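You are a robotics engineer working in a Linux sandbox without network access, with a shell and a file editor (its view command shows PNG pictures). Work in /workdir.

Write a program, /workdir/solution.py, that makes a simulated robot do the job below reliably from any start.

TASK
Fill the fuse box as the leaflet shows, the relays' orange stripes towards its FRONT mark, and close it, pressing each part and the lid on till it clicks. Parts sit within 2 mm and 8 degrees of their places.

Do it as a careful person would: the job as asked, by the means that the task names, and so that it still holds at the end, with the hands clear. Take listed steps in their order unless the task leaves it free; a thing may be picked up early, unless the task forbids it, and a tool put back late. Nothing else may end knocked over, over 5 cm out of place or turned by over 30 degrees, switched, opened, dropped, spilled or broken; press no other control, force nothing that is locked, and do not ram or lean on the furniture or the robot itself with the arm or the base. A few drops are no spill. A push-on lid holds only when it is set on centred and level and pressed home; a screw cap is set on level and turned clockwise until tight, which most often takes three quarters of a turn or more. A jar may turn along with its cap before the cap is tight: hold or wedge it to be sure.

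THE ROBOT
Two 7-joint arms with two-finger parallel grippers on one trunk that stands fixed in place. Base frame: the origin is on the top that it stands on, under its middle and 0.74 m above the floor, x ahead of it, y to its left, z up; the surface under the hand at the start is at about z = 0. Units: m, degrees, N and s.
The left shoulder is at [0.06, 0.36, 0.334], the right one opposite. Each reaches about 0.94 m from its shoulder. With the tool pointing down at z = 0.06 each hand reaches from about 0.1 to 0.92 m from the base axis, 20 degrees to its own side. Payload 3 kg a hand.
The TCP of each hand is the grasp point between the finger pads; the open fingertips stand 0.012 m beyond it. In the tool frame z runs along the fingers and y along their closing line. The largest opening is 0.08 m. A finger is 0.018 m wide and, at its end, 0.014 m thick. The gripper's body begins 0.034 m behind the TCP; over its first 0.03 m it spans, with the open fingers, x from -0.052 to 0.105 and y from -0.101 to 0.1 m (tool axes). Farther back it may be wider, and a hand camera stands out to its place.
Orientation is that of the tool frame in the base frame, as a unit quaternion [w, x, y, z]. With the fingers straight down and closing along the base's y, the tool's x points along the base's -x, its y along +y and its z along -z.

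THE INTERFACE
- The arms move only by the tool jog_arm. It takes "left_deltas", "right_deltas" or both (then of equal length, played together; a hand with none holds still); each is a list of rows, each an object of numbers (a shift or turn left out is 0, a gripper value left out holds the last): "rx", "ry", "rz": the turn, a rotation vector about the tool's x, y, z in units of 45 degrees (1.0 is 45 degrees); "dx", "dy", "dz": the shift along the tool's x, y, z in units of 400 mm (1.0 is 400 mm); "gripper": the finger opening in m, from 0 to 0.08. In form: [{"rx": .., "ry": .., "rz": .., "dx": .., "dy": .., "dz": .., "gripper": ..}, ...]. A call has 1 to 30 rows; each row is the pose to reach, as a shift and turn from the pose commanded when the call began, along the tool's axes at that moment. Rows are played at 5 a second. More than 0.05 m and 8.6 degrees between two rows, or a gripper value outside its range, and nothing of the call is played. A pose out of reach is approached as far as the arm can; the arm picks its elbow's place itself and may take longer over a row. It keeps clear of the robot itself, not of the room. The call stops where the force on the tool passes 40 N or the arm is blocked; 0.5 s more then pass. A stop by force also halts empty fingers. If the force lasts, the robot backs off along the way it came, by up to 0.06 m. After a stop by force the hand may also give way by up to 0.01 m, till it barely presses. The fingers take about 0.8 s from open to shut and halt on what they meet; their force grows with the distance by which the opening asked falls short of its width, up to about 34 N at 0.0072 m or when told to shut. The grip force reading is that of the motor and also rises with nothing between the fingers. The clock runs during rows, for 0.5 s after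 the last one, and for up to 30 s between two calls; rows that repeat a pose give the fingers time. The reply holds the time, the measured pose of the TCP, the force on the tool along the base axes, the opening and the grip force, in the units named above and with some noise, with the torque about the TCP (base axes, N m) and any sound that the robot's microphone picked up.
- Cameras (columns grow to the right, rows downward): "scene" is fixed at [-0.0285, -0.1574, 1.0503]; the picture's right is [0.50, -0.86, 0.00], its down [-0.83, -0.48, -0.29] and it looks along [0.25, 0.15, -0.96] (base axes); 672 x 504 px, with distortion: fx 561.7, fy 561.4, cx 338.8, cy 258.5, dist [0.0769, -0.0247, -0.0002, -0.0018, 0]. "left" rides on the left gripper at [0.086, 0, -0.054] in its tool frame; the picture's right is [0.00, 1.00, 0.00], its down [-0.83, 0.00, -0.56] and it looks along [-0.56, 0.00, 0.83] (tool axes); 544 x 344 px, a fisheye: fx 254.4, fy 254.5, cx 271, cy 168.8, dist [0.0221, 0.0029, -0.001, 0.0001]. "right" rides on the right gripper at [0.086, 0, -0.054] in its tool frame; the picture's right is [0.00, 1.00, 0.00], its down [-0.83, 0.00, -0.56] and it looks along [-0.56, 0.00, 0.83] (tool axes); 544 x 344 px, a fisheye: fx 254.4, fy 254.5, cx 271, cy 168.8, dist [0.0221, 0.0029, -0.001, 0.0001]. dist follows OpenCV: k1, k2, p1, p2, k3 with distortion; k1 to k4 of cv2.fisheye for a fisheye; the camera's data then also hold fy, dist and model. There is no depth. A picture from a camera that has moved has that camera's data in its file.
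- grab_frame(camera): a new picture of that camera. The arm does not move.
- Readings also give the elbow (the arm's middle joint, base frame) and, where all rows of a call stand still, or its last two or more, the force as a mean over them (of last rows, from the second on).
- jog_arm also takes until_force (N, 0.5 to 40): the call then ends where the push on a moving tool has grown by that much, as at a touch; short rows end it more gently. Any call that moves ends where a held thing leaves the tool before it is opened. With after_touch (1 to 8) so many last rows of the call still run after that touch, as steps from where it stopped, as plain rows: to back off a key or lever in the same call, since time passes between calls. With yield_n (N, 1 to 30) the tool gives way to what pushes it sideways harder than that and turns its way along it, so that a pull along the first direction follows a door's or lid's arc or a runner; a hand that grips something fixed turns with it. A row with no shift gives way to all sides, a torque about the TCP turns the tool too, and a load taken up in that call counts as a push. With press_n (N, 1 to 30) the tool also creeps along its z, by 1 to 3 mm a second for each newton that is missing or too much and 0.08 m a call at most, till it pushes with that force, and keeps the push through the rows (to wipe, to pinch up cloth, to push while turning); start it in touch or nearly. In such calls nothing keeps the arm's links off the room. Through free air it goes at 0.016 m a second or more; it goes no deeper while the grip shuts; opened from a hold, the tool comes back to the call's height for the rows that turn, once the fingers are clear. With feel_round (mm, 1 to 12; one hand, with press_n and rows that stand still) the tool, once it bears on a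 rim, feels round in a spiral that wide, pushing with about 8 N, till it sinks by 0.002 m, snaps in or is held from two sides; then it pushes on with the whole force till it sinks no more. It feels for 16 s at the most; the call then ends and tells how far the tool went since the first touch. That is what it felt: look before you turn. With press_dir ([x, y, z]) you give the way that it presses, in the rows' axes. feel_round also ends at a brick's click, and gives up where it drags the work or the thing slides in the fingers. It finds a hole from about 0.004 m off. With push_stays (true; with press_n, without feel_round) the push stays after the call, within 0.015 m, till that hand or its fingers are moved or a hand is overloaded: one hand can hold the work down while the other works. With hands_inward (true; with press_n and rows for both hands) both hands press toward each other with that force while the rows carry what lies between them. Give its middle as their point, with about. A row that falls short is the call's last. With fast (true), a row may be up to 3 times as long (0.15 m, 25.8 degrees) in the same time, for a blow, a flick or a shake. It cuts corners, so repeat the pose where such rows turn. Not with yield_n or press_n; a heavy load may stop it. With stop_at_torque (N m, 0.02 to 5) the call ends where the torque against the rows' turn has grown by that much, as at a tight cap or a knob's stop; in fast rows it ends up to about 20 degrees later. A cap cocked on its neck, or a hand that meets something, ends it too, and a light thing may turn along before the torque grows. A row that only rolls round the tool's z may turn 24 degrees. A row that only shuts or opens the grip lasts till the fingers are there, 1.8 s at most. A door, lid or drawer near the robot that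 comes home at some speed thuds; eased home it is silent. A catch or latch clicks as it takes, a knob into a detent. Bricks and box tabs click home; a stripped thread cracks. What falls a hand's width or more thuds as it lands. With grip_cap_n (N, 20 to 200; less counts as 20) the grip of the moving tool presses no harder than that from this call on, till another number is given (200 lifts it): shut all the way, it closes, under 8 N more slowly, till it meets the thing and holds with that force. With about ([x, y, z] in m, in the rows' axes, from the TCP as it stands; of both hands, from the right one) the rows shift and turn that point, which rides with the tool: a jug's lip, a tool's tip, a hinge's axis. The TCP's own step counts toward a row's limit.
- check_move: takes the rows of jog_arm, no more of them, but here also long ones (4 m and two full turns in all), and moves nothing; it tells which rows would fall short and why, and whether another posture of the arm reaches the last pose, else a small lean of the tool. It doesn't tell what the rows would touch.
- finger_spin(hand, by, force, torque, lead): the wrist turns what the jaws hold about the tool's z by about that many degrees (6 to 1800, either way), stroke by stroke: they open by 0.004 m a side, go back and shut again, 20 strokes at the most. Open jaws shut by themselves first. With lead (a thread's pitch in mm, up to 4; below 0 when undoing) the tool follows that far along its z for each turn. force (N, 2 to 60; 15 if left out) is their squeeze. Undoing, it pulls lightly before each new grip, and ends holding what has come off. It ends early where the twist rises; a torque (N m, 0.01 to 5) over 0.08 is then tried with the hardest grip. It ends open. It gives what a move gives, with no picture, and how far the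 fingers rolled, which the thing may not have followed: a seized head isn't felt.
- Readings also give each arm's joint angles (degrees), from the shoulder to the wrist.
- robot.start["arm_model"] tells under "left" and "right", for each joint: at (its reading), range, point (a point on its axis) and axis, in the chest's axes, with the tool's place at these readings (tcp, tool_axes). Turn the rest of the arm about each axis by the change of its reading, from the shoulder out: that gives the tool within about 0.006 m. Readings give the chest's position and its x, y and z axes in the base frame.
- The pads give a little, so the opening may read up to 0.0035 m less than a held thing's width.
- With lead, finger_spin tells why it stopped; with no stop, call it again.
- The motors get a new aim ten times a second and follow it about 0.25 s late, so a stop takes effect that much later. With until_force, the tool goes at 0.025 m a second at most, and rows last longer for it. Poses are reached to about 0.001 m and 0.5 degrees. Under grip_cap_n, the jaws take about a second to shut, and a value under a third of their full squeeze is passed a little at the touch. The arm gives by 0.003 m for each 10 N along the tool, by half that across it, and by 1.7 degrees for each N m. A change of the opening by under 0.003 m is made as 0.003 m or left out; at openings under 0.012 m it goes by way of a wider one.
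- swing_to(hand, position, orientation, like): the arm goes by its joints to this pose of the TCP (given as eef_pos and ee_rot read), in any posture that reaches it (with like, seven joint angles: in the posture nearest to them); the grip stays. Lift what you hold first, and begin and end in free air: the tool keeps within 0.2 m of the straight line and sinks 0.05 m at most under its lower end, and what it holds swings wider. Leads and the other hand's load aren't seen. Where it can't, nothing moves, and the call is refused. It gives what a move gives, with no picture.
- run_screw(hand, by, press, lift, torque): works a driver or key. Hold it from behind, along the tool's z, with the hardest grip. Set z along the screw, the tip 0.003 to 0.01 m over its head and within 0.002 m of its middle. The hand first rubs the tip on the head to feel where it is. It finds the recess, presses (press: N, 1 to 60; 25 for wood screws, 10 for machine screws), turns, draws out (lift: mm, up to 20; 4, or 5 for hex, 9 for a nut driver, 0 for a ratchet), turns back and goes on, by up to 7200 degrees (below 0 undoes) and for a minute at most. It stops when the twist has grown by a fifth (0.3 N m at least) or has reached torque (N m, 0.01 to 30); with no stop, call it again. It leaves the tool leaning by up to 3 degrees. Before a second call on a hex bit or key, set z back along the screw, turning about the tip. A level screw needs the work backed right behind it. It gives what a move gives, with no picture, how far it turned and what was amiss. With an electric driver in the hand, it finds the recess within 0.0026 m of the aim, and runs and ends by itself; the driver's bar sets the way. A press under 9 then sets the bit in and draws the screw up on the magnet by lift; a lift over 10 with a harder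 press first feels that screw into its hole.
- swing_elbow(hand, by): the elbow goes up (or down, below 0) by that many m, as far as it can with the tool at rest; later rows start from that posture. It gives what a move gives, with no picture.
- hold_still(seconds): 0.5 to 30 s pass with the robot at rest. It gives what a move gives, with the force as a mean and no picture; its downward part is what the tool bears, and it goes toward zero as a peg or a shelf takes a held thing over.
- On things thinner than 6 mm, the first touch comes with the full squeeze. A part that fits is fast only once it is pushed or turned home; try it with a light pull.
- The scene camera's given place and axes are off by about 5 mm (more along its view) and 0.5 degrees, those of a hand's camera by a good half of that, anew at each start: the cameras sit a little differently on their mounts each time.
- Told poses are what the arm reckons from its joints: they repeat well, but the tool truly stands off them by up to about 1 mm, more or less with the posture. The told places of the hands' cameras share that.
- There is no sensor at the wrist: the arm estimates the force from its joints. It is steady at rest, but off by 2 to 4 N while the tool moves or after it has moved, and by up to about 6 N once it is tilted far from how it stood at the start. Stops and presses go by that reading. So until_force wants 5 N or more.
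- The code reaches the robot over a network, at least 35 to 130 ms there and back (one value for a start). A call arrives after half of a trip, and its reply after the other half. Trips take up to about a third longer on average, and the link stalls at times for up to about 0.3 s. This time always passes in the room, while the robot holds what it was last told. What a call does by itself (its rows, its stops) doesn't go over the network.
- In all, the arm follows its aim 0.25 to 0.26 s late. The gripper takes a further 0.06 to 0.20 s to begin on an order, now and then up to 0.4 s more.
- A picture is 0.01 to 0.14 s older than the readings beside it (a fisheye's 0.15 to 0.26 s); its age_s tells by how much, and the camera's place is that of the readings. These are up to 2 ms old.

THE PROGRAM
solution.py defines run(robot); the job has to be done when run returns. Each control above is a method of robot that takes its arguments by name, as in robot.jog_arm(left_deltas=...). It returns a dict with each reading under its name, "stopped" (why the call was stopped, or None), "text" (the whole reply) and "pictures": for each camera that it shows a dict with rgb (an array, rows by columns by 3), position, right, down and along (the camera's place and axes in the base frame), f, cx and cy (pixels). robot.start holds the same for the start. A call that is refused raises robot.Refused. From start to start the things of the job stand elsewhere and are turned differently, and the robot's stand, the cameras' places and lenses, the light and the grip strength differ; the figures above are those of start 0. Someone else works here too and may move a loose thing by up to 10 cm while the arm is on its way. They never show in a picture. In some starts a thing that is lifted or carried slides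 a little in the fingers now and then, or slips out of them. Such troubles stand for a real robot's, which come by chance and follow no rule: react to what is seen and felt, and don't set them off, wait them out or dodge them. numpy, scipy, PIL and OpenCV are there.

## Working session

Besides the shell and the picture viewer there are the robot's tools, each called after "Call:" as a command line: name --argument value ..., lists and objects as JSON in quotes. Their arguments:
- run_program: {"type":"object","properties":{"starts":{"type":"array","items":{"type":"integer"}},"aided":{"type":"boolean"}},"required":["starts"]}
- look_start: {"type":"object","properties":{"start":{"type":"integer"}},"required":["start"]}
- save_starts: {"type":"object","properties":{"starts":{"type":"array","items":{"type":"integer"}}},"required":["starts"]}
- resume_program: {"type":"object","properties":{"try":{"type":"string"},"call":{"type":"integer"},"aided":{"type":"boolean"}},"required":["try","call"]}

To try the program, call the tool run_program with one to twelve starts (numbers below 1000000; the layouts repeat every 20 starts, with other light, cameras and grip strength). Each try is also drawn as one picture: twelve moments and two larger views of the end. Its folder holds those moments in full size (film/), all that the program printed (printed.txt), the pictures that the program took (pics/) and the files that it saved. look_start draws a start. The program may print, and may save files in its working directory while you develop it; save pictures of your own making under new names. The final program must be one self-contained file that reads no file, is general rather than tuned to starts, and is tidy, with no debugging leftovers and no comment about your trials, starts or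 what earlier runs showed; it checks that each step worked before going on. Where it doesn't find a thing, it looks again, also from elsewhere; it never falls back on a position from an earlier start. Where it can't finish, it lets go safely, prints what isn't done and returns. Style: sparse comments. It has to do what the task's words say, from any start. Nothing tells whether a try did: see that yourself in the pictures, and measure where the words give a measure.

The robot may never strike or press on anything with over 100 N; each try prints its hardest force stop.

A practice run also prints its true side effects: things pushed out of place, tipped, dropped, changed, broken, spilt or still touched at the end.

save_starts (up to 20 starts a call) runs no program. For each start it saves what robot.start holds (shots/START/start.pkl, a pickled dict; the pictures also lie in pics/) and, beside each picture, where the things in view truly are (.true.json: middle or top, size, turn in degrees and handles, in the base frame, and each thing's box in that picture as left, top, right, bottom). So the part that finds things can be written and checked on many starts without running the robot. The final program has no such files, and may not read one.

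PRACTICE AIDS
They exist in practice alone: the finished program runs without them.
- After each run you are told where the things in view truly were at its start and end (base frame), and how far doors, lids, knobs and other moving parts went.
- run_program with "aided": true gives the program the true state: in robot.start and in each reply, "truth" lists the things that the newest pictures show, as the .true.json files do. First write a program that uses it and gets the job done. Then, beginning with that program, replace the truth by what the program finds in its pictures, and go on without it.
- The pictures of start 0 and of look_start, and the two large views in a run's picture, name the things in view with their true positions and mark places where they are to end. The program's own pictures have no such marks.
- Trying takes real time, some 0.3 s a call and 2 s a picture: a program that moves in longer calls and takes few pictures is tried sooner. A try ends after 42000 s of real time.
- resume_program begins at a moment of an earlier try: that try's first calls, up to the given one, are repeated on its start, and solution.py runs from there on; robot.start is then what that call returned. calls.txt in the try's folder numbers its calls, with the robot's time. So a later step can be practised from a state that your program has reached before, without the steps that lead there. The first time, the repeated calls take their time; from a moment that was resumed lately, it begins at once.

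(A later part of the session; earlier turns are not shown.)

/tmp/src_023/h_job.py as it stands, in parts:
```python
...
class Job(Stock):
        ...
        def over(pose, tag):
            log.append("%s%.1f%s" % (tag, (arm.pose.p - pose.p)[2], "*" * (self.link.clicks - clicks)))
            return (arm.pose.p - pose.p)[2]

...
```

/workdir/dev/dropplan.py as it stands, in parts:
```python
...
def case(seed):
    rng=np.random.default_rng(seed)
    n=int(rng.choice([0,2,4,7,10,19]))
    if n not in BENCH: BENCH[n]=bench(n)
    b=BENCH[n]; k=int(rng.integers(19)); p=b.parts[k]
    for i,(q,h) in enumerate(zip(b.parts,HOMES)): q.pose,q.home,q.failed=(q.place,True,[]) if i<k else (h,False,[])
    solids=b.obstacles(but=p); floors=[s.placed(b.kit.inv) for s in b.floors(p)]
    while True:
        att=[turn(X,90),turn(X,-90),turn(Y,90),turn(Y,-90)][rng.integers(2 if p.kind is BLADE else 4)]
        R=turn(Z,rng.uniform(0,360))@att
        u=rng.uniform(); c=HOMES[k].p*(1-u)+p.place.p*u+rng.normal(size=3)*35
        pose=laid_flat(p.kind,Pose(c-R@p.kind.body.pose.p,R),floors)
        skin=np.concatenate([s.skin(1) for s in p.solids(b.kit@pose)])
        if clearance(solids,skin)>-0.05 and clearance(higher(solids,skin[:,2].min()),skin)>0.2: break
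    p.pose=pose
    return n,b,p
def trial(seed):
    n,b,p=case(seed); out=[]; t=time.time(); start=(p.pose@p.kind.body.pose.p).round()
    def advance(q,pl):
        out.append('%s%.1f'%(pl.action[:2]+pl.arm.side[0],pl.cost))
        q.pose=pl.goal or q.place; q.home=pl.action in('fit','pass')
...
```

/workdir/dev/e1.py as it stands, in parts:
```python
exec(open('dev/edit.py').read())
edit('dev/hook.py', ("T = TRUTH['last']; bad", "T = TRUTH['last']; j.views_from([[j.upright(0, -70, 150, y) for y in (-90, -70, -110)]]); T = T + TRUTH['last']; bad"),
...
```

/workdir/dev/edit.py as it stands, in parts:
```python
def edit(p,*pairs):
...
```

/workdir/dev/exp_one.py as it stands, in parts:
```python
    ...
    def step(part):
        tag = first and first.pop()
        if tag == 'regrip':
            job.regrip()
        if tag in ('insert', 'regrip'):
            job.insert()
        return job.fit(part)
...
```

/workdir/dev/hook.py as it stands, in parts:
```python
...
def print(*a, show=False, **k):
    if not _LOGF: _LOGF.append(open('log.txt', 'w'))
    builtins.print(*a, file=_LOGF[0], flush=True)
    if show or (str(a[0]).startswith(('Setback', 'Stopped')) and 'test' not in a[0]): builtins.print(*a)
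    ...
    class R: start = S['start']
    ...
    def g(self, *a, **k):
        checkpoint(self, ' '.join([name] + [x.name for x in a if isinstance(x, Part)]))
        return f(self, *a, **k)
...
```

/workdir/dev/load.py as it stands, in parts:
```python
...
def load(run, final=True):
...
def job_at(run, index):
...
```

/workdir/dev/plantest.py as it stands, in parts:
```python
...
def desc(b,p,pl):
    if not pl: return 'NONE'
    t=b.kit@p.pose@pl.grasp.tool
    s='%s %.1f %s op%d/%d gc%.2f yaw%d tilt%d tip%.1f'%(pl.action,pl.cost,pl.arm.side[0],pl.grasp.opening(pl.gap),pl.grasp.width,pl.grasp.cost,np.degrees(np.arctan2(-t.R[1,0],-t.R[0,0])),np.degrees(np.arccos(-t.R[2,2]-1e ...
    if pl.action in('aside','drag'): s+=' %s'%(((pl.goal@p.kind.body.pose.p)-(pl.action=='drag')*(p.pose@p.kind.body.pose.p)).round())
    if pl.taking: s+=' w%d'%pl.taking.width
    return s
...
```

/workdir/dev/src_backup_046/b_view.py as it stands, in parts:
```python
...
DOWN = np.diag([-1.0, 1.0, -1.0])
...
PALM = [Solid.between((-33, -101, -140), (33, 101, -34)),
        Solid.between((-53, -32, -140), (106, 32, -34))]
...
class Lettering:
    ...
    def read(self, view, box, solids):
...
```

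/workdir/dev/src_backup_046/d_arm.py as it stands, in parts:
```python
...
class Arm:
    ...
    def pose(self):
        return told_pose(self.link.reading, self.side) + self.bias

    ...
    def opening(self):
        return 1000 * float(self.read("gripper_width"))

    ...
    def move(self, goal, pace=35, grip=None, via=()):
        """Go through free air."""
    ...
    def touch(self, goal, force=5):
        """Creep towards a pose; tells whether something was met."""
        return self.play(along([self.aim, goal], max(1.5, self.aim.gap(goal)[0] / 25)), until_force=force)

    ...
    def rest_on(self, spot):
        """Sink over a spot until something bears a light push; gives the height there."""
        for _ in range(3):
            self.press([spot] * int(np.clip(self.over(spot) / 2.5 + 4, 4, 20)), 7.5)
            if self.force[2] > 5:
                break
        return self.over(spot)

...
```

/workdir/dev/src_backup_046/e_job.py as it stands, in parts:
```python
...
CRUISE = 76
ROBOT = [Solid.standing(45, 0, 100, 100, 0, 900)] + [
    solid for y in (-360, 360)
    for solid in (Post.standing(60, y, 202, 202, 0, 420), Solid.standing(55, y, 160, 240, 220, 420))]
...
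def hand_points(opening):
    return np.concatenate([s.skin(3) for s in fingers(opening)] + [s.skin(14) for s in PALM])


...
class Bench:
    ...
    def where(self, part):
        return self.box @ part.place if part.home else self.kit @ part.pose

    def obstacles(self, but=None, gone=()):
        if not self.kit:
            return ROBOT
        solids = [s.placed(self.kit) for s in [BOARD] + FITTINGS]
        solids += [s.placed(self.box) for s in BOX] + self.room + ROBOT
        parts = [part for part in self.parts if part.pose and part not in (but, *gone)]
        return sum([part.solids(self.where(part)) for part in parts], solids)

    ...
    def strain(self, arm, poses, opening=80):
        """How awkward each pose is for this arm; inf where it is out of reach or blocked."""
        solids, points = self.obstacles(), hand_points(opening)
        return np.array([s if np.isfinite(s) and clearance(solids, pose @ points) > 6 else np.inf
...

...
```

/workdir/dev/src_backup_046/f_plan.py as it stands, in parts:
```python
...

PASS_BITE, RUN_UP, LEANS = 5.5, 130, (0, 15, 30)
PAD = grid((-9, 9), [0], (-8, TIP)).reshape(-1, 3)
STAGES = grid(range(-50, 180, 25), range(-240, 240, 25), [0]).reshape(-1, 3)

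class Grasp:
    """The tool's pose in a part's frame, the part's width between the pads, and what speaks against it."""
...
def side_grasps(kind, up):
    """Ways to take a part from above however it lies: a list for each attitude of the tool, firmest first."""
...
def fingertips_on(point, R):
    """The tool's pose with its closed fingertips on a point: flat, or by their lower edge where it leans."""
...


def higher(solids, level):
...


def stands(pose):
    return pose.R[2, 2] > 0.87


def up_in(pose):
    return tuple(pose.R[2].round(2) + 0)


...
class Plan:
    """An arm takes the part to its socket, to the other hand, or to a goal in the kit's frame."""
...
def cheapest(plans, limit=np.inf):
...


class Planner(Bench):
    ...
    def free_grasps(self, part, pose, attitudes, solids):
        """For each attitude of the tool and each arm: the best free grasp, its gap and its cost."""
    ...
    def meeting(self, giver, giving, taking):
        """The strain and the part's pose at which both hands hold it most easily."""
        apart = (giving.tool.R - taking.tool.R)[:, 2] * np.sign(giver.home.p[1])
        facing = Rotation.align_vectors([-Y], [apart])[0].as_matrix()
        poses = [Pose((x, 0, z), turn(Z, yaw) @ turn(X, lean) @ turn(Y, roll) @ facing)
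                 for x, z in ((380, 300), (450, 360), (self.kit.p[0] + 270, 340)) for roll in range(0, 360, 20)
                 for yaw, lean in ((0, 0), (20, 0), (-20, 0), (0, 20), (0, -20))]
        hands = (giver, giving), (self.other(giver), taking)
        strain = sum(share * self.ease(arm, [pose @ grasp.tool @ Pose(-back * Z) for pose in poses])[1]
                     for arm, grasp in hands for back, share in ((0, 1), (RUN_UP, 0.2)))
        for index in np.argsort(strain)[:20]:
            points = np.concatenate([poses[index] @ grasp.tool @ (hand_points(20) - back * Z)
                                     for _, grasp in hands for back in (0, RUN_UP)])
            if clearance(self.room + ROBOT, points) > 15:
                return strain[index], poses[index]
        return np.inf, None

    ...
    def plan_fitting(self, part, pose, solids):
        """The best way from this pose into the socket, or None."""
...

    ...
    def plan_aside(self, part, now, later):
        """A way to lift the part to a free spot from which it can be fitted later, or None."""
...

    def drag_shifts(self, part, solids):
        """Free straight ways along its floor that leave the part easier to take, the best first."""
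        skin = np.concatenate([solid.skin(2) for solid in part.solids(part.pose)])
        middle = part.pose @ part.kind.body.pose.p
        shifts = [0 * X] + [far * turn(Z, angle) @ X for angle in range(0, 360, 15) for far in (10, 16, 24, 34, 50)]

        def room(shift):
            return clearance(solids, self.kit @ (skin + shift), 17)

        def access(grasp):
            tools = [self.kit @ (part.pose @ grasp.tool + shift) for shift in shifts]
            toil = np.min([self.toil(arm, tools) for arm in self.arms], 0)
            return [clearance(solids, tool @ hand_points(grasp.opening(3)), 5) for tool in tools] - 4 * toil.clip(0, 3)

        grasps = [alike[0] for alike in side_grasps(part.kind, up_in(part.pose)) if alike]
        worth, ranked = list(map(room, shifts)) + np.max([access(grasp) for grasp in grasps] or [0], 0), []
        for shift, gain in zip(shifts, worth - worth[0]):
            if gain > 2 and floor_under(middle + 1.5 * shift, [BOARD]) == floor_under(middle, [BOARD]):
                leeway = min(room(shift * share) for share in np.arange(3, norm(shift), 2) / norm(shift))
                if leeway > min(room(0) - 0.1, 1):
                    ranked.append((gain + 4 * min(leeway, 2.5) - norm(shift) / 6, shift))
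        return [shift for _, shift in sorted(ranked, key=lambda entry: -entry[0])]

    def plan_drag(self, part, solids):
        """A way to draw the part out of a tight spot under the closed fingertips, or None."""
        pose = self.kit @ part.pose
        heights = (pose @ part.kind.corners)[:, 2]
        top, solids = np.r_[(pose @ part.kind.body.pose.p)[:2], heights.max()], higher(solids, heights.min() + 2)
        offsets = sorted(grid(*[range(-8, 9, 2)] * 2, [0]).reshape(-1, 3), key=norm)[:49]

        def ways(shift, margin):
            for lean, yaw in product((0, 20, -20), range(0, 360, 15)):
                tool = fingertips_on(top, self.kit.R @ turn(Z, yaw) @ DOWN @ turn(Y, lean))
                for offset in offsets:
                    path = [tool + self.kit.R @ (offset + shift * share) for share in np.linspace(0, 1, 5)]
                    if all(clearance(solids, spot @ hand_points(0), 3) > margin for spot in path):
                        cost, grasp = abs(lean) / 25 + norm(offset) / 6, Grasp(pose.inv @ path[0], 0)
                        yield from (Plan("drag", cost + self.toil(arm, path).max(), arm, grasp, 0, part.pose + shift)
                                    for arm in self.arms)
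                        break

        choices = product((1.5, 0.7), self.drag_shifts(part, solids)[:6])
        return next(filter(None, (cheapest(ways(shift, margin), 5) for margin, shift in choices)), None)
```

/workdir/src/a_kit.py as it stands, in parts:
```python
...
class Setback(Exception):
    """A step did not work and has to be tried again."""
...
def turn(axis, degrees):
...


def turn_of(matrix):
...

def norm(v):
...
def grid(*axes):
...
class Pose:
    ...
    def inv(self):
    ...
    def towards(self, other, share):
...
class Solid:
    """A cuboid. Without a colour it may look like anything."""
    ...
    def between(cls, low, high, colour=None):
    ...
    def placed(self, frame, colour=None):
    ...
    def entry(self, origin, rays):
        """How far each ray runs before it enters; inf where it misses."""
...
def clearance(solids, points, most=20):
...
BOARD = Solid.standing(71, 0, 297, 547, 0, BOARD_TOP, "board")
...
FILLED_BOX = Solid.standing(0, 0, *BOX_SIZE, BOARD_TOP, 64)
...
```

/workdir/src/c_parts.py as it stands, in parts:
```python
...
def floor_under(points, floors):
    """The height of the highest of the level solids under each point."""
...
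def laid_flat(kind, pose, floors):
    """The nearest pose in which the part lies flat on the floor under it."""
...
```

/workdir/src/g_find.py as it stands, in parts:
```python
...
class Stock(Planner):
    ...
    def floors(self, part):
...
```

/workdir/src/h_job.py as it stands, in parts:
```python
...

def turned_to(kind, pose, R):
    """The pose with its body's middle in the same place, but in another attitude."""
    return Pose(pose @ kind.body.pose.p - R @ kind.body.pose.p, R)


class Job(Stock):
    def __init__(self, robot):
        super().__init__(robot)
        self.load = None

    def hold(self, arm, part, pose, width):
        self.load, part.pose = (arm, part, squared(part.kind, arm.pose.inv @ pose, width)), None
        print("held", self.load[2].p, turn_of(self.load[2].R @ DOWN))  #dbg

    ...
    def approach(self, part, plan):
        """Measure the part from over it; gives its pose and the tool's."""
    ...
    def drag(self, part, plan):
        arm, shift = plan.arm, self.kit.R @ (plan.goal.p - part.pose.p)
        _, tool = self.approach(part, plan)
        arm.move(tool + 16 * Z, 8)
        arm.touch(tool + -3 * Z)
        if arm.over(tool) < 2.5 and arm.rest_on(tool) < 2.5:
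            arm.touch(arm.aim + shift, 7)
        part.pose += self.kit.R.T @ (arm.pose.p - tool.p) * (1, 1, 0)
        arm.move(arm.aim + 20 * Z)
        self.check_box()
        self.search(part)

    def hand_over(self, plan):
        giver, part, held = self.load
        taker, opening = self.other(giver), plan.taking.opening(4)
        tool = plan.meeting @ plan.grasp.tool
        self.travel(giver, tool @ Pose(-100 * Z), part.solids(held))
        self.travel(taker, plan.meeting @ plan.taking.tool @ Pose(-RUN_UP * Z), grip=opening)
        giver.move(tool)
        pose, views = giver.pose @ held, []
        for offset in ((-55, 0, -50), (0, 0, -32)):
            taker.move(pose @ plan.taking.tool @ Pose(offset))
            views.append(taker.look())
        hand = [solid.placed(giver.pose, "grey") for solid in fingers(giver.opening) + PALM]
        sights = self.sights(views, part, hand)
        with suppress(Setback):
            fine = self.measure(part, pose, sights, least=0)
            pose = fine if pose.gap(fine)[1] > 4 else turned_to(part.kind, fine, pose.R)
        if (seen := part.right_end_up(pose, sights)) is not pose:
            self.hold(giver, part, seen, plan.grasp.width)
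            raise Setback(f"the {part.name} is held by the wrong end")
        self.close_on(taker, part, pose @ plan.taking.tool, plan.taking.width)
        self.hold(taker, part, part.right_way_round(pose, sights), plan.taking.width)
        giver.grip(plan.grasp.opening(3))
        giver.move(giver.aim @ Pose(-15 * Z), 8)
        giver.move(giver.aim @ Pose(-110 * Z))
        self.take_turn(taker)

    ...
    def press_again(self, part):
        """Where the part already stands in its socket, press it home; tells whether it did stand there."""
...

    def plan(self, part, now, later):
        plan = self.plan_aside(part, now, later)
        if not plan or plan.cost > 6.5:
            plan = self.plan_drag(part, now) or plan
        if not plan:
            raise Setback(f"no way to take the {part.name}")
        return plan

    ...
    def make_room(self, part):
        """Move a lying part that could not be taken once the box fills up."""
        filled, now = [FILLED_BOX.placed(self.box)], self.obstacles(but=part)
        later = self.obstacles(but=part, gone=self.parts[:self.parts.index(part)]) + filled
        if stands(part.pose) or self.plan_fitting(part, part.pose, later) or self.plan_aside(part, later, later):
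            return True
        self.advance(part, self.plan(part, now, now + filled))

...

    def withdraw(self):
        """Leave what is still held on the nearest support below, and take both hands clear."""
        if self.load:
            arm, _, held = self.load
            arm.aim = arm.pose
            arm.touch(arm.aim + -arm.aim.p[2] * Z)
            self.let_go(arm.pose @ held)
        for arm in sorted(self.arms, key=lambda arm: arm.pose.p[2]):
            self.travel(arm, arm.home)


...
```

```bash
cd /workdir && for r in runs/043_start*; do echo == $r; sed -n '/TESTDROP black lid/,$p' $r/log.txt | grep -v " jog\| view \| swi" | cut -c1-200 | head -40; done; tail -n +20 /tmp/d1.txt
```

```text
== runs/043_start367
TESTDROP black lid 110 [ 45.   0. 116.]
SETBACK test drop of the black lid
box 19 [ 0.05 -0.07 -0.17] [-0.04 -0.9  -0.17]
board [(294, array([-0.25,  0.  , -0.02])), (295, array([-0.23,  0.01, -0.02]))]
CHECK 77 search black lid call 1293
measure black lid  q-0.78 rough [ 7.9 -0.7  0.1] [ 1.6 -0.8 -4.8] fine [ 6.6 -0.8  0. ] [-0.  -1.3  0.1]
find black lid 4 [9160, 4693] (array([96.44, -0.88, 71.8 ]), array([0.1 , 0.04, 0.99]), array([ 0.99, -0.02, -0.1 ]))
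CHECK 78 advance black lid call 1311
PLAN black lid fit right 0.8
first 0.95
measure black lid  q0.95 rough [-0.7  1.2  1.2] [-1.2  0.4 -0.2] fine [-1.6  0.4  1.7] [0.  0.3 0.9]
held [0.3  0.   5.75] [ 0.14  0.14 90.  ]
CHECK 79 insert call 1325
insert black lid right labels 22 [ 0.35 -0.28  0.05] [ 0.54 -1.19  0.05] [-0.11 -0.02 -0.04]
slide -0.1
offer (0, 0) 1.4
pressed 0.3 True
RESULT black lid right f0.2 t0.2* e0.2 HOME
LID [] [305.58  39.56   0.  ]
real 2575 cpu 358 views 190
== runs/043_start374
TESTDROP black lid 110 [ 46.  -1. 116.]
SETBACK test drop of the black lid
box 19 [-0.18  0.29 -0.03] [ 0.35 -0.63 -0.03]
board [(279, array([-0.32, -0.37, -0.03])), (280, array([-0.32, -0.37, -0.03]))]
CHECK 76 search black lid call 1294
measure black lid  q-0.83 rough [5.6 5.4 1.7] [-1.4 -1.1  2.7] fine [4.4 5.  2.4] [ 0.2 -0.5 -0.3]
find black lid 4 [6333] (array([95.75, -0.33, 56.81]), array([-0.11, -0.01, -0.99]), array([ 0.99, -0.  , -0.11]))
CHECK 77 advance black lid call 1310
PLAN black lid pass right 1.6
first 0.56
measure black lid  q0.88 rough [-2.9  2.  -0.5] [-0.1  0.9 -0.3] fine [-2.7  1.  -1. ] [0.3 0.4 0.2]
held [-0.33  0.   19.81] [  0.   179.94  -0.  ]
CHECK 78 hand_over call 1320
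measure black lid  q0.77 rough [-1.8 -2.3 -0.2] [-2.6 -0.3  3.1] fine [-0.7 -2.1 -0.2] [ 0.  -0.5  0.6]
SETBACK the fingers met something beside the black lid
SETBACK no room for the right hand
SETBACK no room for the right hand
SETBACK no room for the right hand
SETBACK no room for the right hand
SETBACK no room for the right hand
SETBACK no room for the right hand
SETBACK no room for the right hand
SETBACK no room for the right hand
GAVE UP the black lid could not be fitted (no room for the right hand)
real 2510 cpu 312 views 188
== runs/043_start385
TESTDROP black lid 0 [155.   0. 116.]
SETBACK test drop of the black lid
box 18 [ 0.19  0.23 -0.14] [ 0.59 -0.65 -0.14]
board [(308, array([-0.35, -0.15, -0.02])), (306, array([-0.35, -0.15, -0.02]))]
CHECK 74 search black lid call 1259
measure black lid  q0.87 rough [ 1.4 -0.2 -1.6] [ 0.3  0.2 -1.1] fine [ 1.  -0.8 -1.7] [-0.1 -0.2 -0.4]
CHECK 75 advance black lid call 1275
PLAN black lid fit right 0.8
first 0.87
measure black lid flat q0.84 rough [ 0.1  0.5 -0. ] [-0.  -0.  -0.7] fine [-0.4  1.7 -0. ] [-0.   0.  -0.2]
held [-0.61 -0.    2.51] [-0.06 -0.06 90.  ]
CHECK 76 insert call 1285
insert black lid right labels 24 [ 0.14 -0.04 -0.07] [ 1.08 -0.54 -0.07] [-0.07 -0.03  0.05]
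slide 1.4
offer (0, 0) 0.6
pressed -0.4 True
RESULT black lid right f0.3 t0.3* e0.3 HOME
LID [] [256.52 -10.88  -0.  ]
real 2654 cpu 281 views 182
== runs/043_start402
TESTDROP black lid 0 [155.  -1. 116.]
SETBACK test drop of the black lid
box 19 [ 0.75 -0.42  0.11] [ 1.07 -1.15  0.11]
board [(316, array([ 0.25, -0.42, -0.02])), (317, array([ 0.24, -0.43, -0.02]))]
CHECK 112 search black lid call 1857
measure black lid  q0.88 rough [ 0.4  0.9 -1. ] [ 0.3  0.6 -1. ] fine [ 0.1 -0.1 -2.1] [-0.  -0.  -0.1]
CHECK 113 advance black lid call 1874
PLAN black lid fit left 1.7
first 0.95
measure black lid flat q0.89 rough [ 0.2  1.5 -0. ] [-0.  -0.  -0.8] fine [ 0.2 -0.4 -0. ] [-0.  -0.  -0.1]
held [0.02 0.   2.91] [ -0.25   0.25 -90.  ]
CHECK 114 insert call 1884
insert black lid left labels 21 [ 0.24  0.36 -0.19] [ 1.06 -0.36 -0.19] [0.15 0.01 0.25]
slide 1.3
offer (0, 0) 0.7
pressed -0.5 True
RESULT black lid left f0.6 t0.5* e0.5 HOME
real 4874 cpu 1532 views 268
19 ok L7 pink cartridge fuse [ 103. -124.   18.] asl4.2 pal1.9 65s
20 ok L19 blue micro relay [ 96. -16.  45.] par1.7 8s
21 ok L2 yellow blade fuse [-2. 66. 53.] asr6.5 pal4.2 13s
22 ok L10 green cartridge fuse [112. -63.  43.] pal1.9 6s
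23 ok L0 orange blade fuse [  52. -300.    2.] asl5.3 pal3.6 9s
24 ok L4 green cartridge fuse [-7. 32. 57.] par1.8 8s
25 ok L7 blue micro relay [110. 135.  20.] asr3.4 par1.7 53s
```

```bash
cd /workdir && cp -r src dev/src_backup_049 && sed -e 's/k=int(rng.integers(19))/k=int(rng.integers(11,19))/' -e 's/u=rng.uniform();/u=rng.uniform(0.3,1);/' dev/dropplan.py > dev/dropblade.py && timeout 560 python -u dev/dropblade.py range 1000 1060; tail -n +27 /tmp/d1.txt
```

```text
1000 ok L2 red blade fuse [ -56. -173.   14.] drl0.5 drl0.4 pal4.8 64s
1001 ok L19 red blade fuse [   0. -142.   14.] drl1.6 asl6.8 par3.6 62s
1002 ok L7 yellow blade fuse [-75. -17.  14.] par4.1 3s
1003 ok L2 blue blade fuse [-19.  50.  53.] par5.6 1s
1004 ok L10 red blade fuse [-32. -40.  52.] asr5.3 pal3.6 9s
1005 ok L4 red blade fuse [-43.  67.  53.] pal3.6 2s
1006 ok L7 orange blade fuse [-18. -16.  52.] asl5.3 pal3.6 12s
1007 ok L0 red blade fuse [-24. -53.  52.] asl5.3 pal3.6 9s
1008 ok L4 blue blade fuse [-119.   98.    2.] drr0.3 par4.4 16s
1009 ok L10 red blade fuse [ 15. -65.  52.] asl5.9 pal3.6 10s
1010 ok L10 red blade fuse [-92.  67.   2.] drr0.2 asr7.1 pal3.6 32s
1011 ok L2 orange blade fuse [  70. -137.   15.] drl0.8 drl0.0 pal4.1 88s
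1012 ok L10 orange blade fuse [-118.   30.    2.] par4.7 1s
1013 ok L0 brown blade fuse [-16. -70.  52.] drl0.0 pal4.0 23s
1014 ok L7 yellow blade fuse [-30. -28.  52.] asl5.6 pal3.6 10s
1015 ok L7 orange blade fuse [   8. -145.   14.] drl0.8 asr5.9 pal3.6 57s
1016 ok L7 blue blade fuse [-48. -45.  52.] pal3.6 1s
1017 ok L19 blue blade fuse [-18. -78.  53.] drl0.5 asl6.5 par3.8 35s
1018 ok L19 red blade fuse [-55. -82.  53.] pal4.6 1s
1019 ok L4 blue blade fuse [-53.  51.  53.] par3.6 0s
1020 ok L19 red blade fuse [-24. -96.  53.] asl5.9 par3.6 10s
1021 ok L2 orange blade fuse [   6. -179.   15.] drl0.0 drl0.4 asl6.5 pal4.1 96s
1022 ok L19 red blade fuse [-30.  50.  53.] asl5.3 par3.6 6s
26 ok L19 blue cartridge fuse [  87. -133.   19.] asl3.2 par1.8 58s
27 ok L0 orange blade fuse [ -54. -169.   14.] drl0.5 asl5.7 pal3.6 41s
28 ok L7 green blade fuse [-14. -58.  52.] asr5.3 par3.6 13s
29 ok L19 black cube relay [ 18. 107.  64.] par1.6 6s
30 ok L0 white micro relay [ 48. -96.  61.] pal1.7 2s
31 ok L7 brown blade fuse [ -93. -116.    2.] drl0.4 drl0.3 asl5.3 par3.6 65s
32 ok L19 blue micro relay [  5. -25.  61.] par2.1 4s
33 ok L19 yellow cartridge fuse [  77. -135.   19.] pal2.9 5s
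34 ok L0 black cube relay [ 70. 125.  26.] pal1.7 11s
35 ok L0 green cartridge fuse [ -9. 108.  56.] par2.1 3s
36 ok L4 blue micro relay [15.  5. 61.] asr3.0 par1.7 48s
37 ok L0 orange blade fuse [  84. -257.   14.] pal3.7 1s
38 ok L2 blue cartridge fuse [ 103. -156.   19.] par2.2 9s
39 ok L19 blue cartridge fuse [  82. -133.   19.] pal3.3 8s
40 ok L7 orange blade fuse [-28. -72.  52.] asl5.3 pal3.6 9s
41 ok L7 blue blade fuse [ -77. -205.   14.] pal4.0 1s
42 ok L0 yellow blade fuse [-103.  -82.    2.] drl0.5 drl1.4 asl6.8 par3.6 49s
43 ok L7 blue blade fuse [-94.  55.   2.] drr0.0 drr0.5 asr6.4 pal3.6 55s
44 ok L10 black cube relay [103.   2.  51.] par1.6 6s
45 ok L19 red cartridge fuse [  19. -100.   56.] asl3.6 par1.9 32s
46 ok L7 brown blade fuse [ -75. -163.   14.] pal3.6 1s
47 ok L0 yellow blade fuse [-56.   5.  52.] asr6.4 par3.6 10s
48 ok L0 pink cartridge fuse [ 151. -104.   44.] pal1.8 6s
49 ok L0 green cartridge fuse [ 219. -182.   19.] pal1.8 2s
50 ok L10 yellow blade fuse [-54. -68.  53.] pal3.6 1s
51 ok L4 brown blade fuse [ -73. -148.   15.] asl5.5 par3.6 11s
52 ok L19 red blade fuse [  47. -131.   14.] asl6.1 par3.6 13s
53 ok L10 black cube relay [55. 74. 64.] pal1.7 12s
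54 ok L2 white micro relay [-6. 78. 58.] par2.0 5s
55 FAIL L19 red blade fuse [ -74. -201.   14.]  148s
56 ok L4 orange blade fuse [  2. -64.  53.] drl0.0 pal3.7 15s
57 ok L0 blue blade fuse [ 12. -17.  52.] drl1.0 par4.5 17s
58 ok L7 blue micro relay [  33. -101.   61.] pal1.7 2s
59 ok L10 red blade fuse [ -18. -102.   52.] asr5.9 pal3.6 7s
60 ok L2 green cartridge fuse [141. -58.  44.] pal1.8 6s
61 ok L4 pink cartridge fuse [123. -55.  43.] pal1.9 2s
```

```bash
cd /workdir && cat > /tmp/c9.py <<'E'
import sys; sys.argv=sys.argv[:1]
exec(open('/workdir/dev/dropplan.py').read())
def table(b,part):
    solids=b.obstacles(but=part); pose=b.kit@part.pose
    heights=(pose@part.kind.corners)[:,2]; solids=higher(solids,heights.min()+2)
    skin = np.concatenate([solid.skin(2) for solid in part.solids(part.pose)])
    shifts = [0 * X] + [far * turn(Z, angle) @ X for angle in range(0, 360, 15) for far in (10, 16, 24, 34, 50, 70)]
    room=lambda s: clearance(solids, b.kit @ (skin + s), 17)
    grasps = [alike[0] for alike in side_grasps(part.kind, up_in(part.pose)) if alike]
    print('at',(part.pose@part.kind.body.pose.p).round(),part.pose.R[:,2],[ (g.axis,round(g.cost,2)) for g in grasps])
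    for s in shifts:
        leeway=min([room(s*share) for share in np.arange(3,norm(s),2)/max(norm(s),1)]+[99])
        if leeway>min(room(0)-0.1,0.2)-1:
            acc=[clearance(solids,b.kit@(part.pose@g.tool+s)@hand_points(g.opening(3)),5) for g in grasps]
            toil=np.min([b.toil(a,[b.kit@(part.pose@g.tool+s) for g in grasps]) for a in b.arms],0)
            v=np.array(acc)-4*toil.clip(0,3); ax=np.array([g.axis for g in grasps])
            print(s.round(),'lee %.1f room %.1f'%(leeway,room(s)),'acc',[round(v[ax==a].max(),1) for a in sorted(set(ax))])
n,b,p=case(9); table(b,p)
pl=b.plan_drag(p,b.obstacles(but=p)); p.pose=pl.goal; table(b,p)
j=job_at('049_start452',32); p=j.parts[14]; table(j,p)
E
timeout 500 python /tmp/c9.py
```

```text
at [ 21. -81.  53.] [ 0.6 -0.8  0. ] [(np.int64(0), np.float64(0.72)), (np.int64(0), np.float64(1.04)), (np.int64(0), np.float64(1.04)), (np.int64(0), np.float64(0.72)), (np.int64(0), np.float64(1.04)), (np.int64(0), np.float64(1.04)), (np.int64(2), np.float64(1.02)), (np.int64(2), np.float64(1.43)), (np.int64(2), np.float64(1.43)), (np.int64(2), np.float64(1.02)), (np.int64(2), np.float64(1.43)), (np.int64(2), np.float64(1.43))]
[0. 0. 0.] lee 99.0 room 2.7 acc [np.float64(-6.8), np.float64(-7.3)]
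[-3. 10.  0.] lee 0.1 room 0.6 acc [np.float64(-6.4), np.float64(-3.4)]
[-4. 15.  0.] lee 0.1 room 2.1 acc [np.float64(-5.3), np.float64(-5.3)]
[-6. 23.  0.] lee -0.4 room -0.7 acc [np.float64(-3.9), np.float64(-5.2)]
[-5.  9.  0.] lee 1.7 room 2.6 acc [np.float64(-6.4), np.float64(-3.4)]
[-8. 14.  0.] lee 1.7 room 3.4 acc [np.float64(-5.3), np.float64(-4.9)]
[-7.  7.  0.] lee 0.5 room 0.3 acc [np.float64(-6.4), np.float64(-3.7)]
[-11.  11.   0.] lee -0.1 room -0.3 acc [np.float64(-5.3), np.float64(-4.7)]
[-17.  17.   0.] lee -0.2 room -0.7 acc [np.float64(-0.7), np.float64(-4.1)]
at [ 16. -72.  53.] [ 0.6 -0.8  0. ] [(np.int64(0), np.float64(0.72)), (np.int64(0), np.float64(1.04)), (np.int64(0), np.float64(1.04)), (np.int64(0), np.float64(0.72)), (np.int64(0), np.float64(1.04)), (np.int64(0), np.float64(1.04)), (np.int64(2), np.float64(1.02)), (np.int64(2), np.float64(1.43)), (np.int64(2), np.float64(1.43)), (np.int64(2), np.float64(1.02)), (np.int64(2), np.float64(1.43)), (np.int64(2), np.float64(1.43))]
[0. 0. 0.] lee 99.0 room 2.6 acc [np.float64(-6.4), np.float64(-3.4)]
[ 3. 10.  0.] lee 0.7 room 0.4 acc [np.float64(-4.2), np.float64(-5.4)]
[ 4. 15.  0.] lee -0.4 room 0.9 acc [np.float64(-6.7), np.float64(-6.0)]
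[ 6. 23.  0.] lee -0.4 room -0.1 acc [np.float64(-6.7), np.float64(-7.3)]
[ 0. 10.  0.] lee 3.0 room 3.0 acc [np.float64(-4.6), np.float64(-4.8)]
[-3. 10.  0.] lee 2.4 room 1.5 acc [np.float64(-3.5), np.float64(-5.0)]
[-5.  9.  0.] lee 2.0 room 1.0 acc [np.float64(-3.2), np.float64(-5.1)]
[-7.  7.  0.] lee 1.7 room 0.9 acc [np.float64(-3.1), np.float64(-5.2)]
[-9.  5.  0.] lee -0.1 room 1.4 acc [np.float64(-3.5), np.float64(-4.1)]
[-14.   8.   0.] lee -0.1 room -0.4 acc [np.float64(-1.2), np.float64(-3.9)]
[  3. -10.   0.] lee 0.5 room 1.1 acc [np.float64(-7.2), np.float64(-6.1)]
[  4. -15.   0.] lee 0.2 room -0.7 acc [np.float64(-6.1), np.float64(-4.3)]
[ 5. -9.  0.] lee 1.7 room 2.7 acc [np.float64(-6.8), np.float64(-7.3)]
[  8. -14.   0.] lee -0.5 room -1.4 acc [np.float64(-7.1), np.float64(-6.9)]
[ 7. -7.  0.] lee 0.2 room 0.5 acc [np.float64(-6.7), np.float64(-7.1)]
[ 11. -11.   0.] lee -0.4 room -1.1 acc [np.float64(-6.9), np.float64(-7.3)]
at [  -1. -152.   14.] [ 0.93 -0.36  0.  ] [(np.int64(0), np.float64(0.72)), (np.int64(0), np.float64(1.04)), (np.int64(0), np.float64(1.04)), (np.int64(0), np.float64(0.72)), (np.int64(0), np.float64(1.04)), (np.int64(0), np.float64(1.04)), (np.int64(2), np.float64(1.02)), (np.int64(2), np.float64(1.43)), (np.int64(2), np.float64(1.43)), (np.int64(2), np.float64(1.02)), (np.int64(2), np.float64(1.43)), (np.int64(2), np.float64(1.43))]
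[0. 0. 0.] lee 99.0 room -1.2 acc [np.float64(-3.2), np.float64(-3.7)]
[10.  0.  0.] lee 1.8 room 8.8 acc [np.float64(-3.2), np.float64(-3.2)]
[16.  0.  0.] lee 1.8 room 8.5 acc [np.float64(-0.9), np.float64(-3.7)]
[24.  0.  0.] lee 1.5 room 0.5 acc [np.float64(-0.9), np.float64(-3.8)]
[10.  3.  0.] lee 1.7 room 8.4 acc [np.float64(-1.9), np.float64(-1.7)]
[15.  4.  0.] lee 1.7 room 9.7 acc [np.float64(-2.7), np.float64(-3.8)]
[23.  6.  0.] lee 1.7 room 3.4 acc [np.float64(-3.3), np.float64(-3.5)]
[9. 5. 0.] lee 1.4 room 7.4 acc [np.float64(-3.2), np.float64(-0.5)]
[14.  8.  0.] lee 1.4 room 11.9 acc [np.float64(-4.2), np.float64(-3.0)]
[21. 12.  0.] lee 1.4 room 7.6 acc [np.float64(-6.2), np.float64(-3.8)]
[29. 17.  0.] lee 1.4 room 1.3 acc [np.float64(-8.2), np.float64(-3.9)]
[43. 25.  0.] lee -1.6 room 1.4 acc [np.float64(-11.3), np.float64(-5.4)]
[7. 7. 0.] lee 0.9 room 5.8 acc [np.float64(-3.7), np.float64(0.5)]
[11. 11.  0.] lee 0.9 room 8.6 acc [np.float64(-5.6), np.float64(-2.0)]
[17. 17.  0.] lee 0.9 room 2.9 acc [np.float64(-8.1), np.float64(-3.8)]
[5. 9. 0.] lee 0.3 room 3.8 acc [np.float64(-4.3), np.float64(0.6)]
[ 8. 14.  0.] lee 0.3 room 6.0 acc [np.float64(-7.0), np.float64(-3.3)]
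[12. 21.  0.] lee -0.0 room -0.9 acc [np.float64(-9.8), np.float64(-3.6)]
[ 3. 10.  0.] lee -0.5 room 1.4 acc [np.float64(-5.0), np.float64(-0.4)]
[ 4. 15.  0.] lee -0.5 room 4.4 acc [np.float64(-7.7), np.float64(-3.3)]
[ 6. 23.  0.] lee -2.3 room -2.9 acc [np.float64(-9.8), np.float64(-3.7)]
[ 0. 10.  0.] lee -1.2 room 0.4 acc [np.float64(-5.4), np.float64(-0.7)]
[ 0. 16.  0.] lee -1.2 room 3.9 acc [np.float64(-7.8), np.float64(-3.9)]
[ -3. -10.   0.] lee -1.8 room -0.5 acc [np.float64(-3.4), np.float64(-3.8)]
[ -4. -15.   0.] lee -1.8 room -0.8 acc [np.float64(-3.7), np.float64(-3.8)]
[ -6. -23.   0.] lee -1.8 room -1.2 acc [np.float64(-3.7), np.float64(-1.1)]
[ -0. -10.   0.] lee -1.2 room 0.8 acc [np.float64(-2.7), np.float64(-3.8)]
[ -0. -16.   0.] lee -1.2 room 2.9 acc [np.float64(-3.5), np.float64(-3.8)]
[ -0. -24.   0.] lee -1.2 room 2.1 acc [np.float64(-2.7), np.float64(-1.1)]
[ -0. -34.   0.] lee -1.2 room -1.2 acc [np.float64(-2.4), np.float64(-3.7)]
[ -0. -50.   0.] lee -2.1 room -2.1 acc [np.float64(-1.8), np.float64(-3.8)]
[ -0. -70.   0.] lee -2.1 room -2.1 acc [np.float64(2.2), np.float64(-3.7)]
[  3. -10.   0.] lee -0.5 room 3.1 acc [np.float64(-2.2), np.float64(-3.3)]
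[  4. -15.   0.] lee -0.5 room 6.6 acc [np.float64(-3.3), np.float64(-3.8)]
[  6. -23.   0.] lee -0.5 room 6.1 acc [np.float64(-1.2), np.float64(-0.9)]
[  9. -33.   0.] lee -0.5 room 7.2 acc [np.float64(-1.0), np.float64(-1.7)]
[ 13. -48.   0.] lee -0.5 room 3.9 acc [np.float64(1.4), np.float64(-2.2)]
[ 18. -68.   0.] lee -0.5 room 7.4 acc [np.float64(2.3), np.float64(-3.8)]
[ 5. -9.  0.] lee 0.3 room 5.0 acc [np.float64(-2.5), np.float64(-3.3)]
[  8. -14.   0.] lee 0.3 room 9.7 acc [np.float64(-0.9), np.float64(-3.8)]
[ 12. -21.   0.] lee 0.3 room 12.3 acc [np.float64(-0.9), np.float64(-0.6)]
[ 17. -29.   0.] lee 0.3 room 9.2 acc [np.float64(0.1), np.float64(-3.2)]
[ 25. -43.   0.] lee 0.0 room -0.5 acc [np.float64(-2.5), np.float64(-2.0)]
[ 7. -7.  0.] lee 0.9 room 6.3 acc [np.float64(-0.9), np.float64(-3.8)]
[ 11. -11.   0.] lee 0.9 room 11.8 acc [np.float64(-0.9), np.float64(-3.2)]
[ 17. -17.   0.] lee 0.9 room 8.3 acc [np.float64(-0.9), np.float64(-2.2)]
[ 24. -24.   0.] lee 0.9 room 4.6 acc [np.float64(-3.7), np.float64(-3.8)]
[ 9. -5.  0.] lee 1.4 room 7.4 acc [np.float64(-1.9), np.float64(-3.8)]
[14. -8.  0.] lee 1.4 room 10.6 acc [np.float64(-0.9), np.float64(-2.9)]
[ 21. -12.   0.] lee 1.4 room 3.7 acc [np.float64(-1.2), np.float64(-1.3)]
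[ 29. -17.   0.] lee 1.1 room 1.6 acc [np.float64(-3.7), np.float64(-2.3)]
[10. -3.  0.] lee 1.7 room 8.4 acc [np.float64(-3.2), np.float64(-3.7)]
[15. -4.  0.] lee 1.7 room 9.0 acc [np.float64(-0.9), np.float64(-3.6)]
[23. -6.  0.] lee 1.7 room 1.3 acc [np.float64(-1.6), np.float64(-3.5)]
```

```bash
cd /workdir && pkill -f dropplan; tail -n +63 /tmp/d1.txt | grep -v " ok "; wc -l /tmp/d1.txt; cat dev/edit.py; python - <<'E'
exec(open('dev/edit.py').read())
edit('src/f_plan.py',
('''                 for x, z in ((380, 300), (450, 360), (self.kit.p[0] + 270, 340)) for roll in range(0, 360, 20)
''','''                 for x, z in MEETINGS for roll in range(0, 360, 20)
'''),
('''        for index in np.argsort(strain)[:20]:
            points = np.concatenate([poses[index] @ grasp.tool @ (hand_points(20) - back * Z)
                                     for _, grasp in hands for back in (0, RUN_UP)])
            if clearance(self.room + ROBOT, points) > 15:
                return strain[index], poses[index]
''','''        swept = np.concatenate([grasp.tool @ (hand_points(20) + shift) for _, grasp in hands for shift in (0, -RUN_UP * Z)]
                               + [taking.tool @ (hand_points(20) + GLANCE)])
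        for index in np.argsort(strain + [pose.p[2] / 300 for pose in poses]):
            points = poses[index] @ swept
            if points[:, 2].min() > CRUISE and clearance(self.room + ROBOT, points) > 15:
                return strain[index], poses[index]
'''),
('''PASS_BITE, RUN_UP, LEANS = 5.5, 130, (0, 15, 30)
''','''LEANS, AWKWARD = (0, 15, 30), 6.5
# Handing over: how deep the second hand takes the part, where it starts and looks from, and the x and z to meet at.
PASS_BITE, RUN_UP, GLANCE = 5.5, 130, (-55, 0, -50)
MEETINGS = ((330, 140), (340, 180), (380, 230), (450, 340))
'''),
('''def up_in(pose):''','''def turned_to(kind, pose, R):
    """The pose with its body's middle in the same place, but in another attitude."""
    return Pose(pose @ kind.body.pose.p - R @ kind.body.pose.p, R)


def up_in(pose):'''),
(('    def drag_shifts(self','        choices = product((1.5, 0.7)'),'''    def drag_goals(self, part, solids, twist):
        """Poses, turned by the twist, to which the part slides freely and where it is easier to take; best first."""
        skin = np.concatenate([solid.skin(2) for solid in part.solids(Pose())])
        middle, start = part.pose @ part.kind.body.pose.p, self.kit @ part.pose
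        turned = turned_to(part.kind, part.pose, turn(Z, twist) @ part.pose.R)
        poses = [self.kit @ (turned + shift) for shift in DRAGS] + [start]

        def room(pose):
            return clearance(solids, pose @ skin, 17)

        def access(grasp):
            tools = [pose @ grasp.tool for pose in poses]
            toil = np.min([self.toil(arm, tools) for arm in self.arms], 0)
            return [clearance(solids, tool @ hand_points(grasp.opening(3)), 5) for tool in tools] - 4 * toil.clip(0, 3)

        grasps = [alike[0] for alike in side_grasps(part.kind, up_in(part.pose)) if alike]
        worth, ranked = list(map(room, poses)) + np.max([access(grasp) for grasp in grasps] or [0], 0), []
        for shift, pose, gain in zip(DRAGS, poses, worth - worth[-1]):
            if gain > 2 and floor_under(middle + 1.5 * shift, [BOARD]) == floor_under(middle, [BOARD]):
                way = norm(shift) + abs(twist) / 4
                leeway = min(room(start.towards(pose, share)) for share in np.arange(3, way, 2) / way)
                if leeway > min(room(start) - 0.1, 1):
                    ranked.append((gain + 4 * min(leeway, 2.5) - way / 6, turned + shift))
        return [goal for _, goal in sorted(ranked, key=lambda entry: -entry[0])]

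    def plan_drag(self, part, solids, twists=(0,)):
        """A way to draw the part out of a tight spot under the closed fingertips, or None."""
        pose = self.kit @ part.pose
        heights = (pose @ part.kind.corners)[:, 2]
        top, solids = np.r_[(pose @ part.kind.body.pose.p)[:2], heights.max()], higher(solids, heights.min() + 2)
        offsets = sorted(grid(*[range(-8, 9, 2)] * 2, [0]).reshape(-1, 3), key=norm)[:49]

        def ways(goal, margin):
            for lean, yaw in product((0, 20, -20), range(0, 360, 15)):
                tool = fingertips_on(top, self.kit.R @ turn(Z, yaw) @ DOWN @ turn(Y, lean))
                for offset in offsets:
                    grasp = Grasp(pose.inv @ (tool + offset), 0, abs(lean) / 25 + norm(offset) / 6)
                    path = [pose.towards(self.kit @ goal, share) @ grasp.tool for share in np.linspace(0, 1, 5)]
                    if all(clearance(solids, spot @ hand_points(0), 3) > margin for spot in path):
                        yield from (Plan("drag", grasp.cost + self.toil(arm, path).max(), arm, grasp, 0, goal)
                                    for arm in self.arms)
                        break

'''))
E
tail -5 src/f_plan.py
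```

```text
62 FAIL L4 red blade fuse [-95.   4.   2.] drl0.4 25s
65 /tmp/d1.txt
def edit(p,*pairs):
    p='/workdir/'+p; s=open(p).read()
    for a,b in pairs:
        if isinstance(a,tuple):
            i=s.index(a[0]); k=s.index(a[1],i) if a[1] else len(s); s=s[:i]+b+s[k:]
        else:
            assert s.count(a)==1,(p,a,s.count(a)); s=s.replace(a,b)
    open(p,'w').write(s)
                                    for arm in self.arms)
                        break

        choices = product((1.5, 0.7), self.drag_shifts(part, solids)[:6])
        return next(filter(None, (cheapest(ways(shift, margin), 5) for margin, shift in choices)), None)
```

```bash
cd /workdir && python - <<'E'
exec(open('dev/edit.py').read())
edit('src/f_plan.py',
('''        choices = product((1.5, 0.7), self.drag_shifts(part, solids)[:6])
        return next(filter(None, (cheapest(ways(shift, margin), 5) for margin, shift in choices)), None)''',
'''        plans = (cheapest(ways(goal, margin), 5) for twist in twists
                 for margin, goal in product((1.5, 0.7), self.drag_goals(part, solids, twist)[:6]))
        return next(filter(None, plans), None)'''),
('''STAGES = grid''','''DRAGS = [0 * X] + [far * turn(Z, angle) @ X for angle in range(0, 360, 15) for far in (10, 16, 24, 34, 50, 70)]
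STAGES = grid'''))
edit('src/h_job.py',
(('def turned_to(kind','class Job'),''),
(('        arm, shift = plan.arm, self.kit.R @ (plan.goal.p','        arm.move(arm.aim + 20 * Z)'),
'''        arm, motion = plan.arm, self.kit @ plan.goal @ self.where(part).inv
        pose, tool = self.approach(part, plan)
        arm.move(tool + 16 * Z, 8)
        arm.touch(tool + -3 * Z)
        if arm.over(tool) < 2.5 and arm.rest_on(tool) < 2.5:
            arm.touch(motion @ arm.aim, 7)
        moved = (arm.pose + -arm.over(tool) * Z) @ tool.inv @ pose
        part.pose = self.kit.inv @ Pose(moved.p, turn(Z, turn_of(moved.R @ pose.R.T)[2]) @ pose.R)
'''),
('for offset in ((-55, 0, -50), (0, 0, -32)):','for offset in (GLANCE, -32 * Z):'),
(('    def plan(self, part, now, later):','    def advance('),
'''    def plan_moving(self, part, now, later):
        """A way to bring the part to where it is easier to take, or None."""
        aside = self.plan_aside(part, now, later)
        if aside and aside.cost < AWKWARD:
            return aside
        return self.plan_drag(part, now) or aside or self.plan_drag(part, now, (45, -45, 20, -20))

'''),
(('''        """Move a lying part that could not be taken once''','    def withdraw('),
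'''        """Move a lying part that would be hard to take once the box fills up; tells whether that is settled."""
        filled, now = [FILLED_BOX.placed(self.box)], self.obstacles(but=part)
        later = self.obstacles(but=part, gone=self.parts[:self.parts.index(part)]) + filled
        if stands(part.pose) or self.plan_fitting(part, part.pose, later):
            return True
        aside = self.plan_aside(part, later, later)
        plan = None if aside and aside.cost < AWKWARD else self.plan_moving(part, now, now + filled)
        if plan:
            self.advance(part, plan)
        return not plan

    def fit(self, part):
        if not part.home and not self.press_again(part):
            solids = self.obstacles(but=part)
            plan = self.plan_fitting(part, part.pose, solids) or self.plan_moving(part, solids, solids)
            if not plan:
                raise Setback(f"no way to take the {part.name}")
            self.advance(part, plan)
        return part.home

'''))
E
grep -n "CHECK" runs/049_start462/log.txt | tail -5
cat > /tmp/g.py <<'E'
import sys; sys.argv=sys.argv[:1]
exec(open('/workdir/dev/dropplan.py').read())
def go(b,p,step):
    out=[]; t=time.time()
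    def advance(q,pl):
        print('  ',desc(b,q,pl), 'twist %.0f'%turn_of(pl.goal.R@q.pose.R.T)[2] if pl.goal else pl.meeting and pl.meeting.p,'%.0fs'%(time.time()-t),flush=True)
        q.pose=pl.goal or q.place; q.home=pl.action in('fit','pass')
    b.advance=advance
    try:
        for _ in range(8):
            if step(p): break
        else: print('LOOPS')
    except Setback as e: print('FAIL',e,'%.0fs'%(time.time()-t))
for c in os.environ['C'].split():
    print(c)
    if c.isdigit(): n,b,p=case(int(c)); go(b,p,b.fit)
    else:
        r,i,k=c.split(':'); b=job_at(r,int(i)); p=b.parts[int(k)]; print(p.name,p.pose.p,p.pose.R[:,2]); go(b,p,b.fit)
E
(C="9 62" timeout 550 python /tmp/g.py > /tmp/g1.txt 2>&1 &) ; C="049_start462:-1:7" timeout 550 python /tmp/g.py; cat /tmp/g1.txt
```

```text
688:CHECK 30 search pink cartridge fuse call 605
713:CHECK 31 search pink cartridge fuse call 628
738:CHECK 32 search pink cartridge fuse call 651
763:CHECK 33 search pink cartridge fuse call 674
788:CHECK 34 search pink cartridge fuse call 697
049_start462:-1:7
pink cartridge fuse [219.68  69.29   8.87] [-0.77 -0.63 -0.07]
FAIL no way to take the pink cartridge fuse 377s
9
   drag 1.1 l op12/0 gc1.05 yaw-150 tilt0 tip55.0 [-5.  9.  0.] twist 0 19s
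   drag 1.2 l op12/0 gc1.20 yaw-90 tilt0 tip55.0 [ 3. 10.  0.] twist 45 43s
   drag 0.7 l op12/0 gc0.67 yaw-90 tilt0 tip55.0 [-50.   0.   0.] twist 0 63s
   pass 3.9 l op27/19 gc1.27 yaw-8 tilt0 tip50.8 w5 [330.   0. 140.] 66s
62
   drag 0.4 l op12/0 gc0.00 yaw29 tilt0 tip5.0 [-10.   0.   0.] twist 0 21s
   drag 0.3 l op12/0 gc0.00 yaw119 tilt0 tip5.0 [-18. -68.   0.] twist 0 39s
   aside 6.6 l op27/19 gc1.04 yaw-135 tilt15 tip0.8 [175. 160.  14.] twist 0 52s
   pass 3.6 r op27/19 gc1.27 yaw44 tilt0 tip12.8 w5 [340.   0. 180.] 53s
```

```bash
cd /workdir && cat > /tmp/g2.py <<'E'
import sys; sys.argv=sys.argv[:1]
exec(open('/workdir/dev/load.py').read())
b=job_at('049_start462',-1); part=b.parts[7]
def show():
    hand_points.cache_clear()
    pose=b.kit@part.pose; heights=(pose@part.kind.corners)[:,2]
    top,solids=np.r_[(pose@part.kind.body.pose.p)[:2],heights.max()],higher(b.obstacles(but=part),heights.min()+2)
    print(b.kit.inv@top)
    for lean in (0,20,-20,35,-35):
        row=[]
        for yaw in range(0,360,15):
            tool=fingertips_on(top,b.kit.R@turn(Z,yaw)@DOWN@turn(Y,lean))
            c=max(clearance(solids,(tool+dx*X)@hand_points(0),9) for dx in (0,-3,-6))
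            if c>-3: row.append('%d:%.0f/%.1f'%(yaw,c,min(b.toil(a,[tool])[0] for a in b.arms)))
        print(' lean',lean,*row)
    for tw in range(-60,61,10):
        q=b.kit@turned_to(part.kind,part.pose,turn(Z,tw)@part.pose.R)
        q=laid_flat(part.kind,q,b.floors(part))
        g=list(b.free_grasps(part,b.kit.inv@q,side_grasps(part.kind,up_in(q)),b.obstacles(but=part)))
        print(' twist',tw,[round(x[3],1) for x in g])
show()
PALM[1:]=[Solid.between((0,-32,-140),(106,32,-34)),Solid.between((-53,-16,-140),(0,16,-52))]
show()
b.room[3]=Solid(b.room[3].pose+4*X,2*b.room[3].half)
show()
E
timeout 550 python /tmp/g2.py
```

```text
[228.19  76.21  17.86]
 lean 0 0:-3/0.0
 lean 20
 lean -20
 lean 35
 lean -35
 twist -60 []
 twist -50 []
 twist -40 []
 twist -30 []
 twist -20 []
 twist -10 []
 twist 0 []
 twist 10 []
 twist 20 []
 twist 30 []
 twist 40 []
 twist 50 []
 twist 60 []
[228.19  76.21  17.86]
 lean 0 0:-0/0.0
 lean 20
 lean -20
 lean 35 180:-3/0.0
 lean -35
 twist -60 []
 twist -50 []
 twist -40 []
 twist -30 []
 twist -20 []
 twist -10 []
 twist 0 []
 twist 10 []
 twist 20 []
 twist 30 []
 twist 40 []
 twist 50 []
 twist 60 []
[228.19  76.21  17.86]
 lean 0 0:-0/0.0
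 lean 20
 lean -20
 lean 35 180:-3/0.0
 lean -35
 twist -60 []
 twist -50 []
 twist -40 [np.float64(1.7), np.float64(1.7)]
 twist -30 []
 twist -20 []
 twist -10 []
 twist 0 []
 twist 10 []
 twist 20 []
 twist 30 []
 twist 40 []
 twist 50 []
 twist 60 []
```

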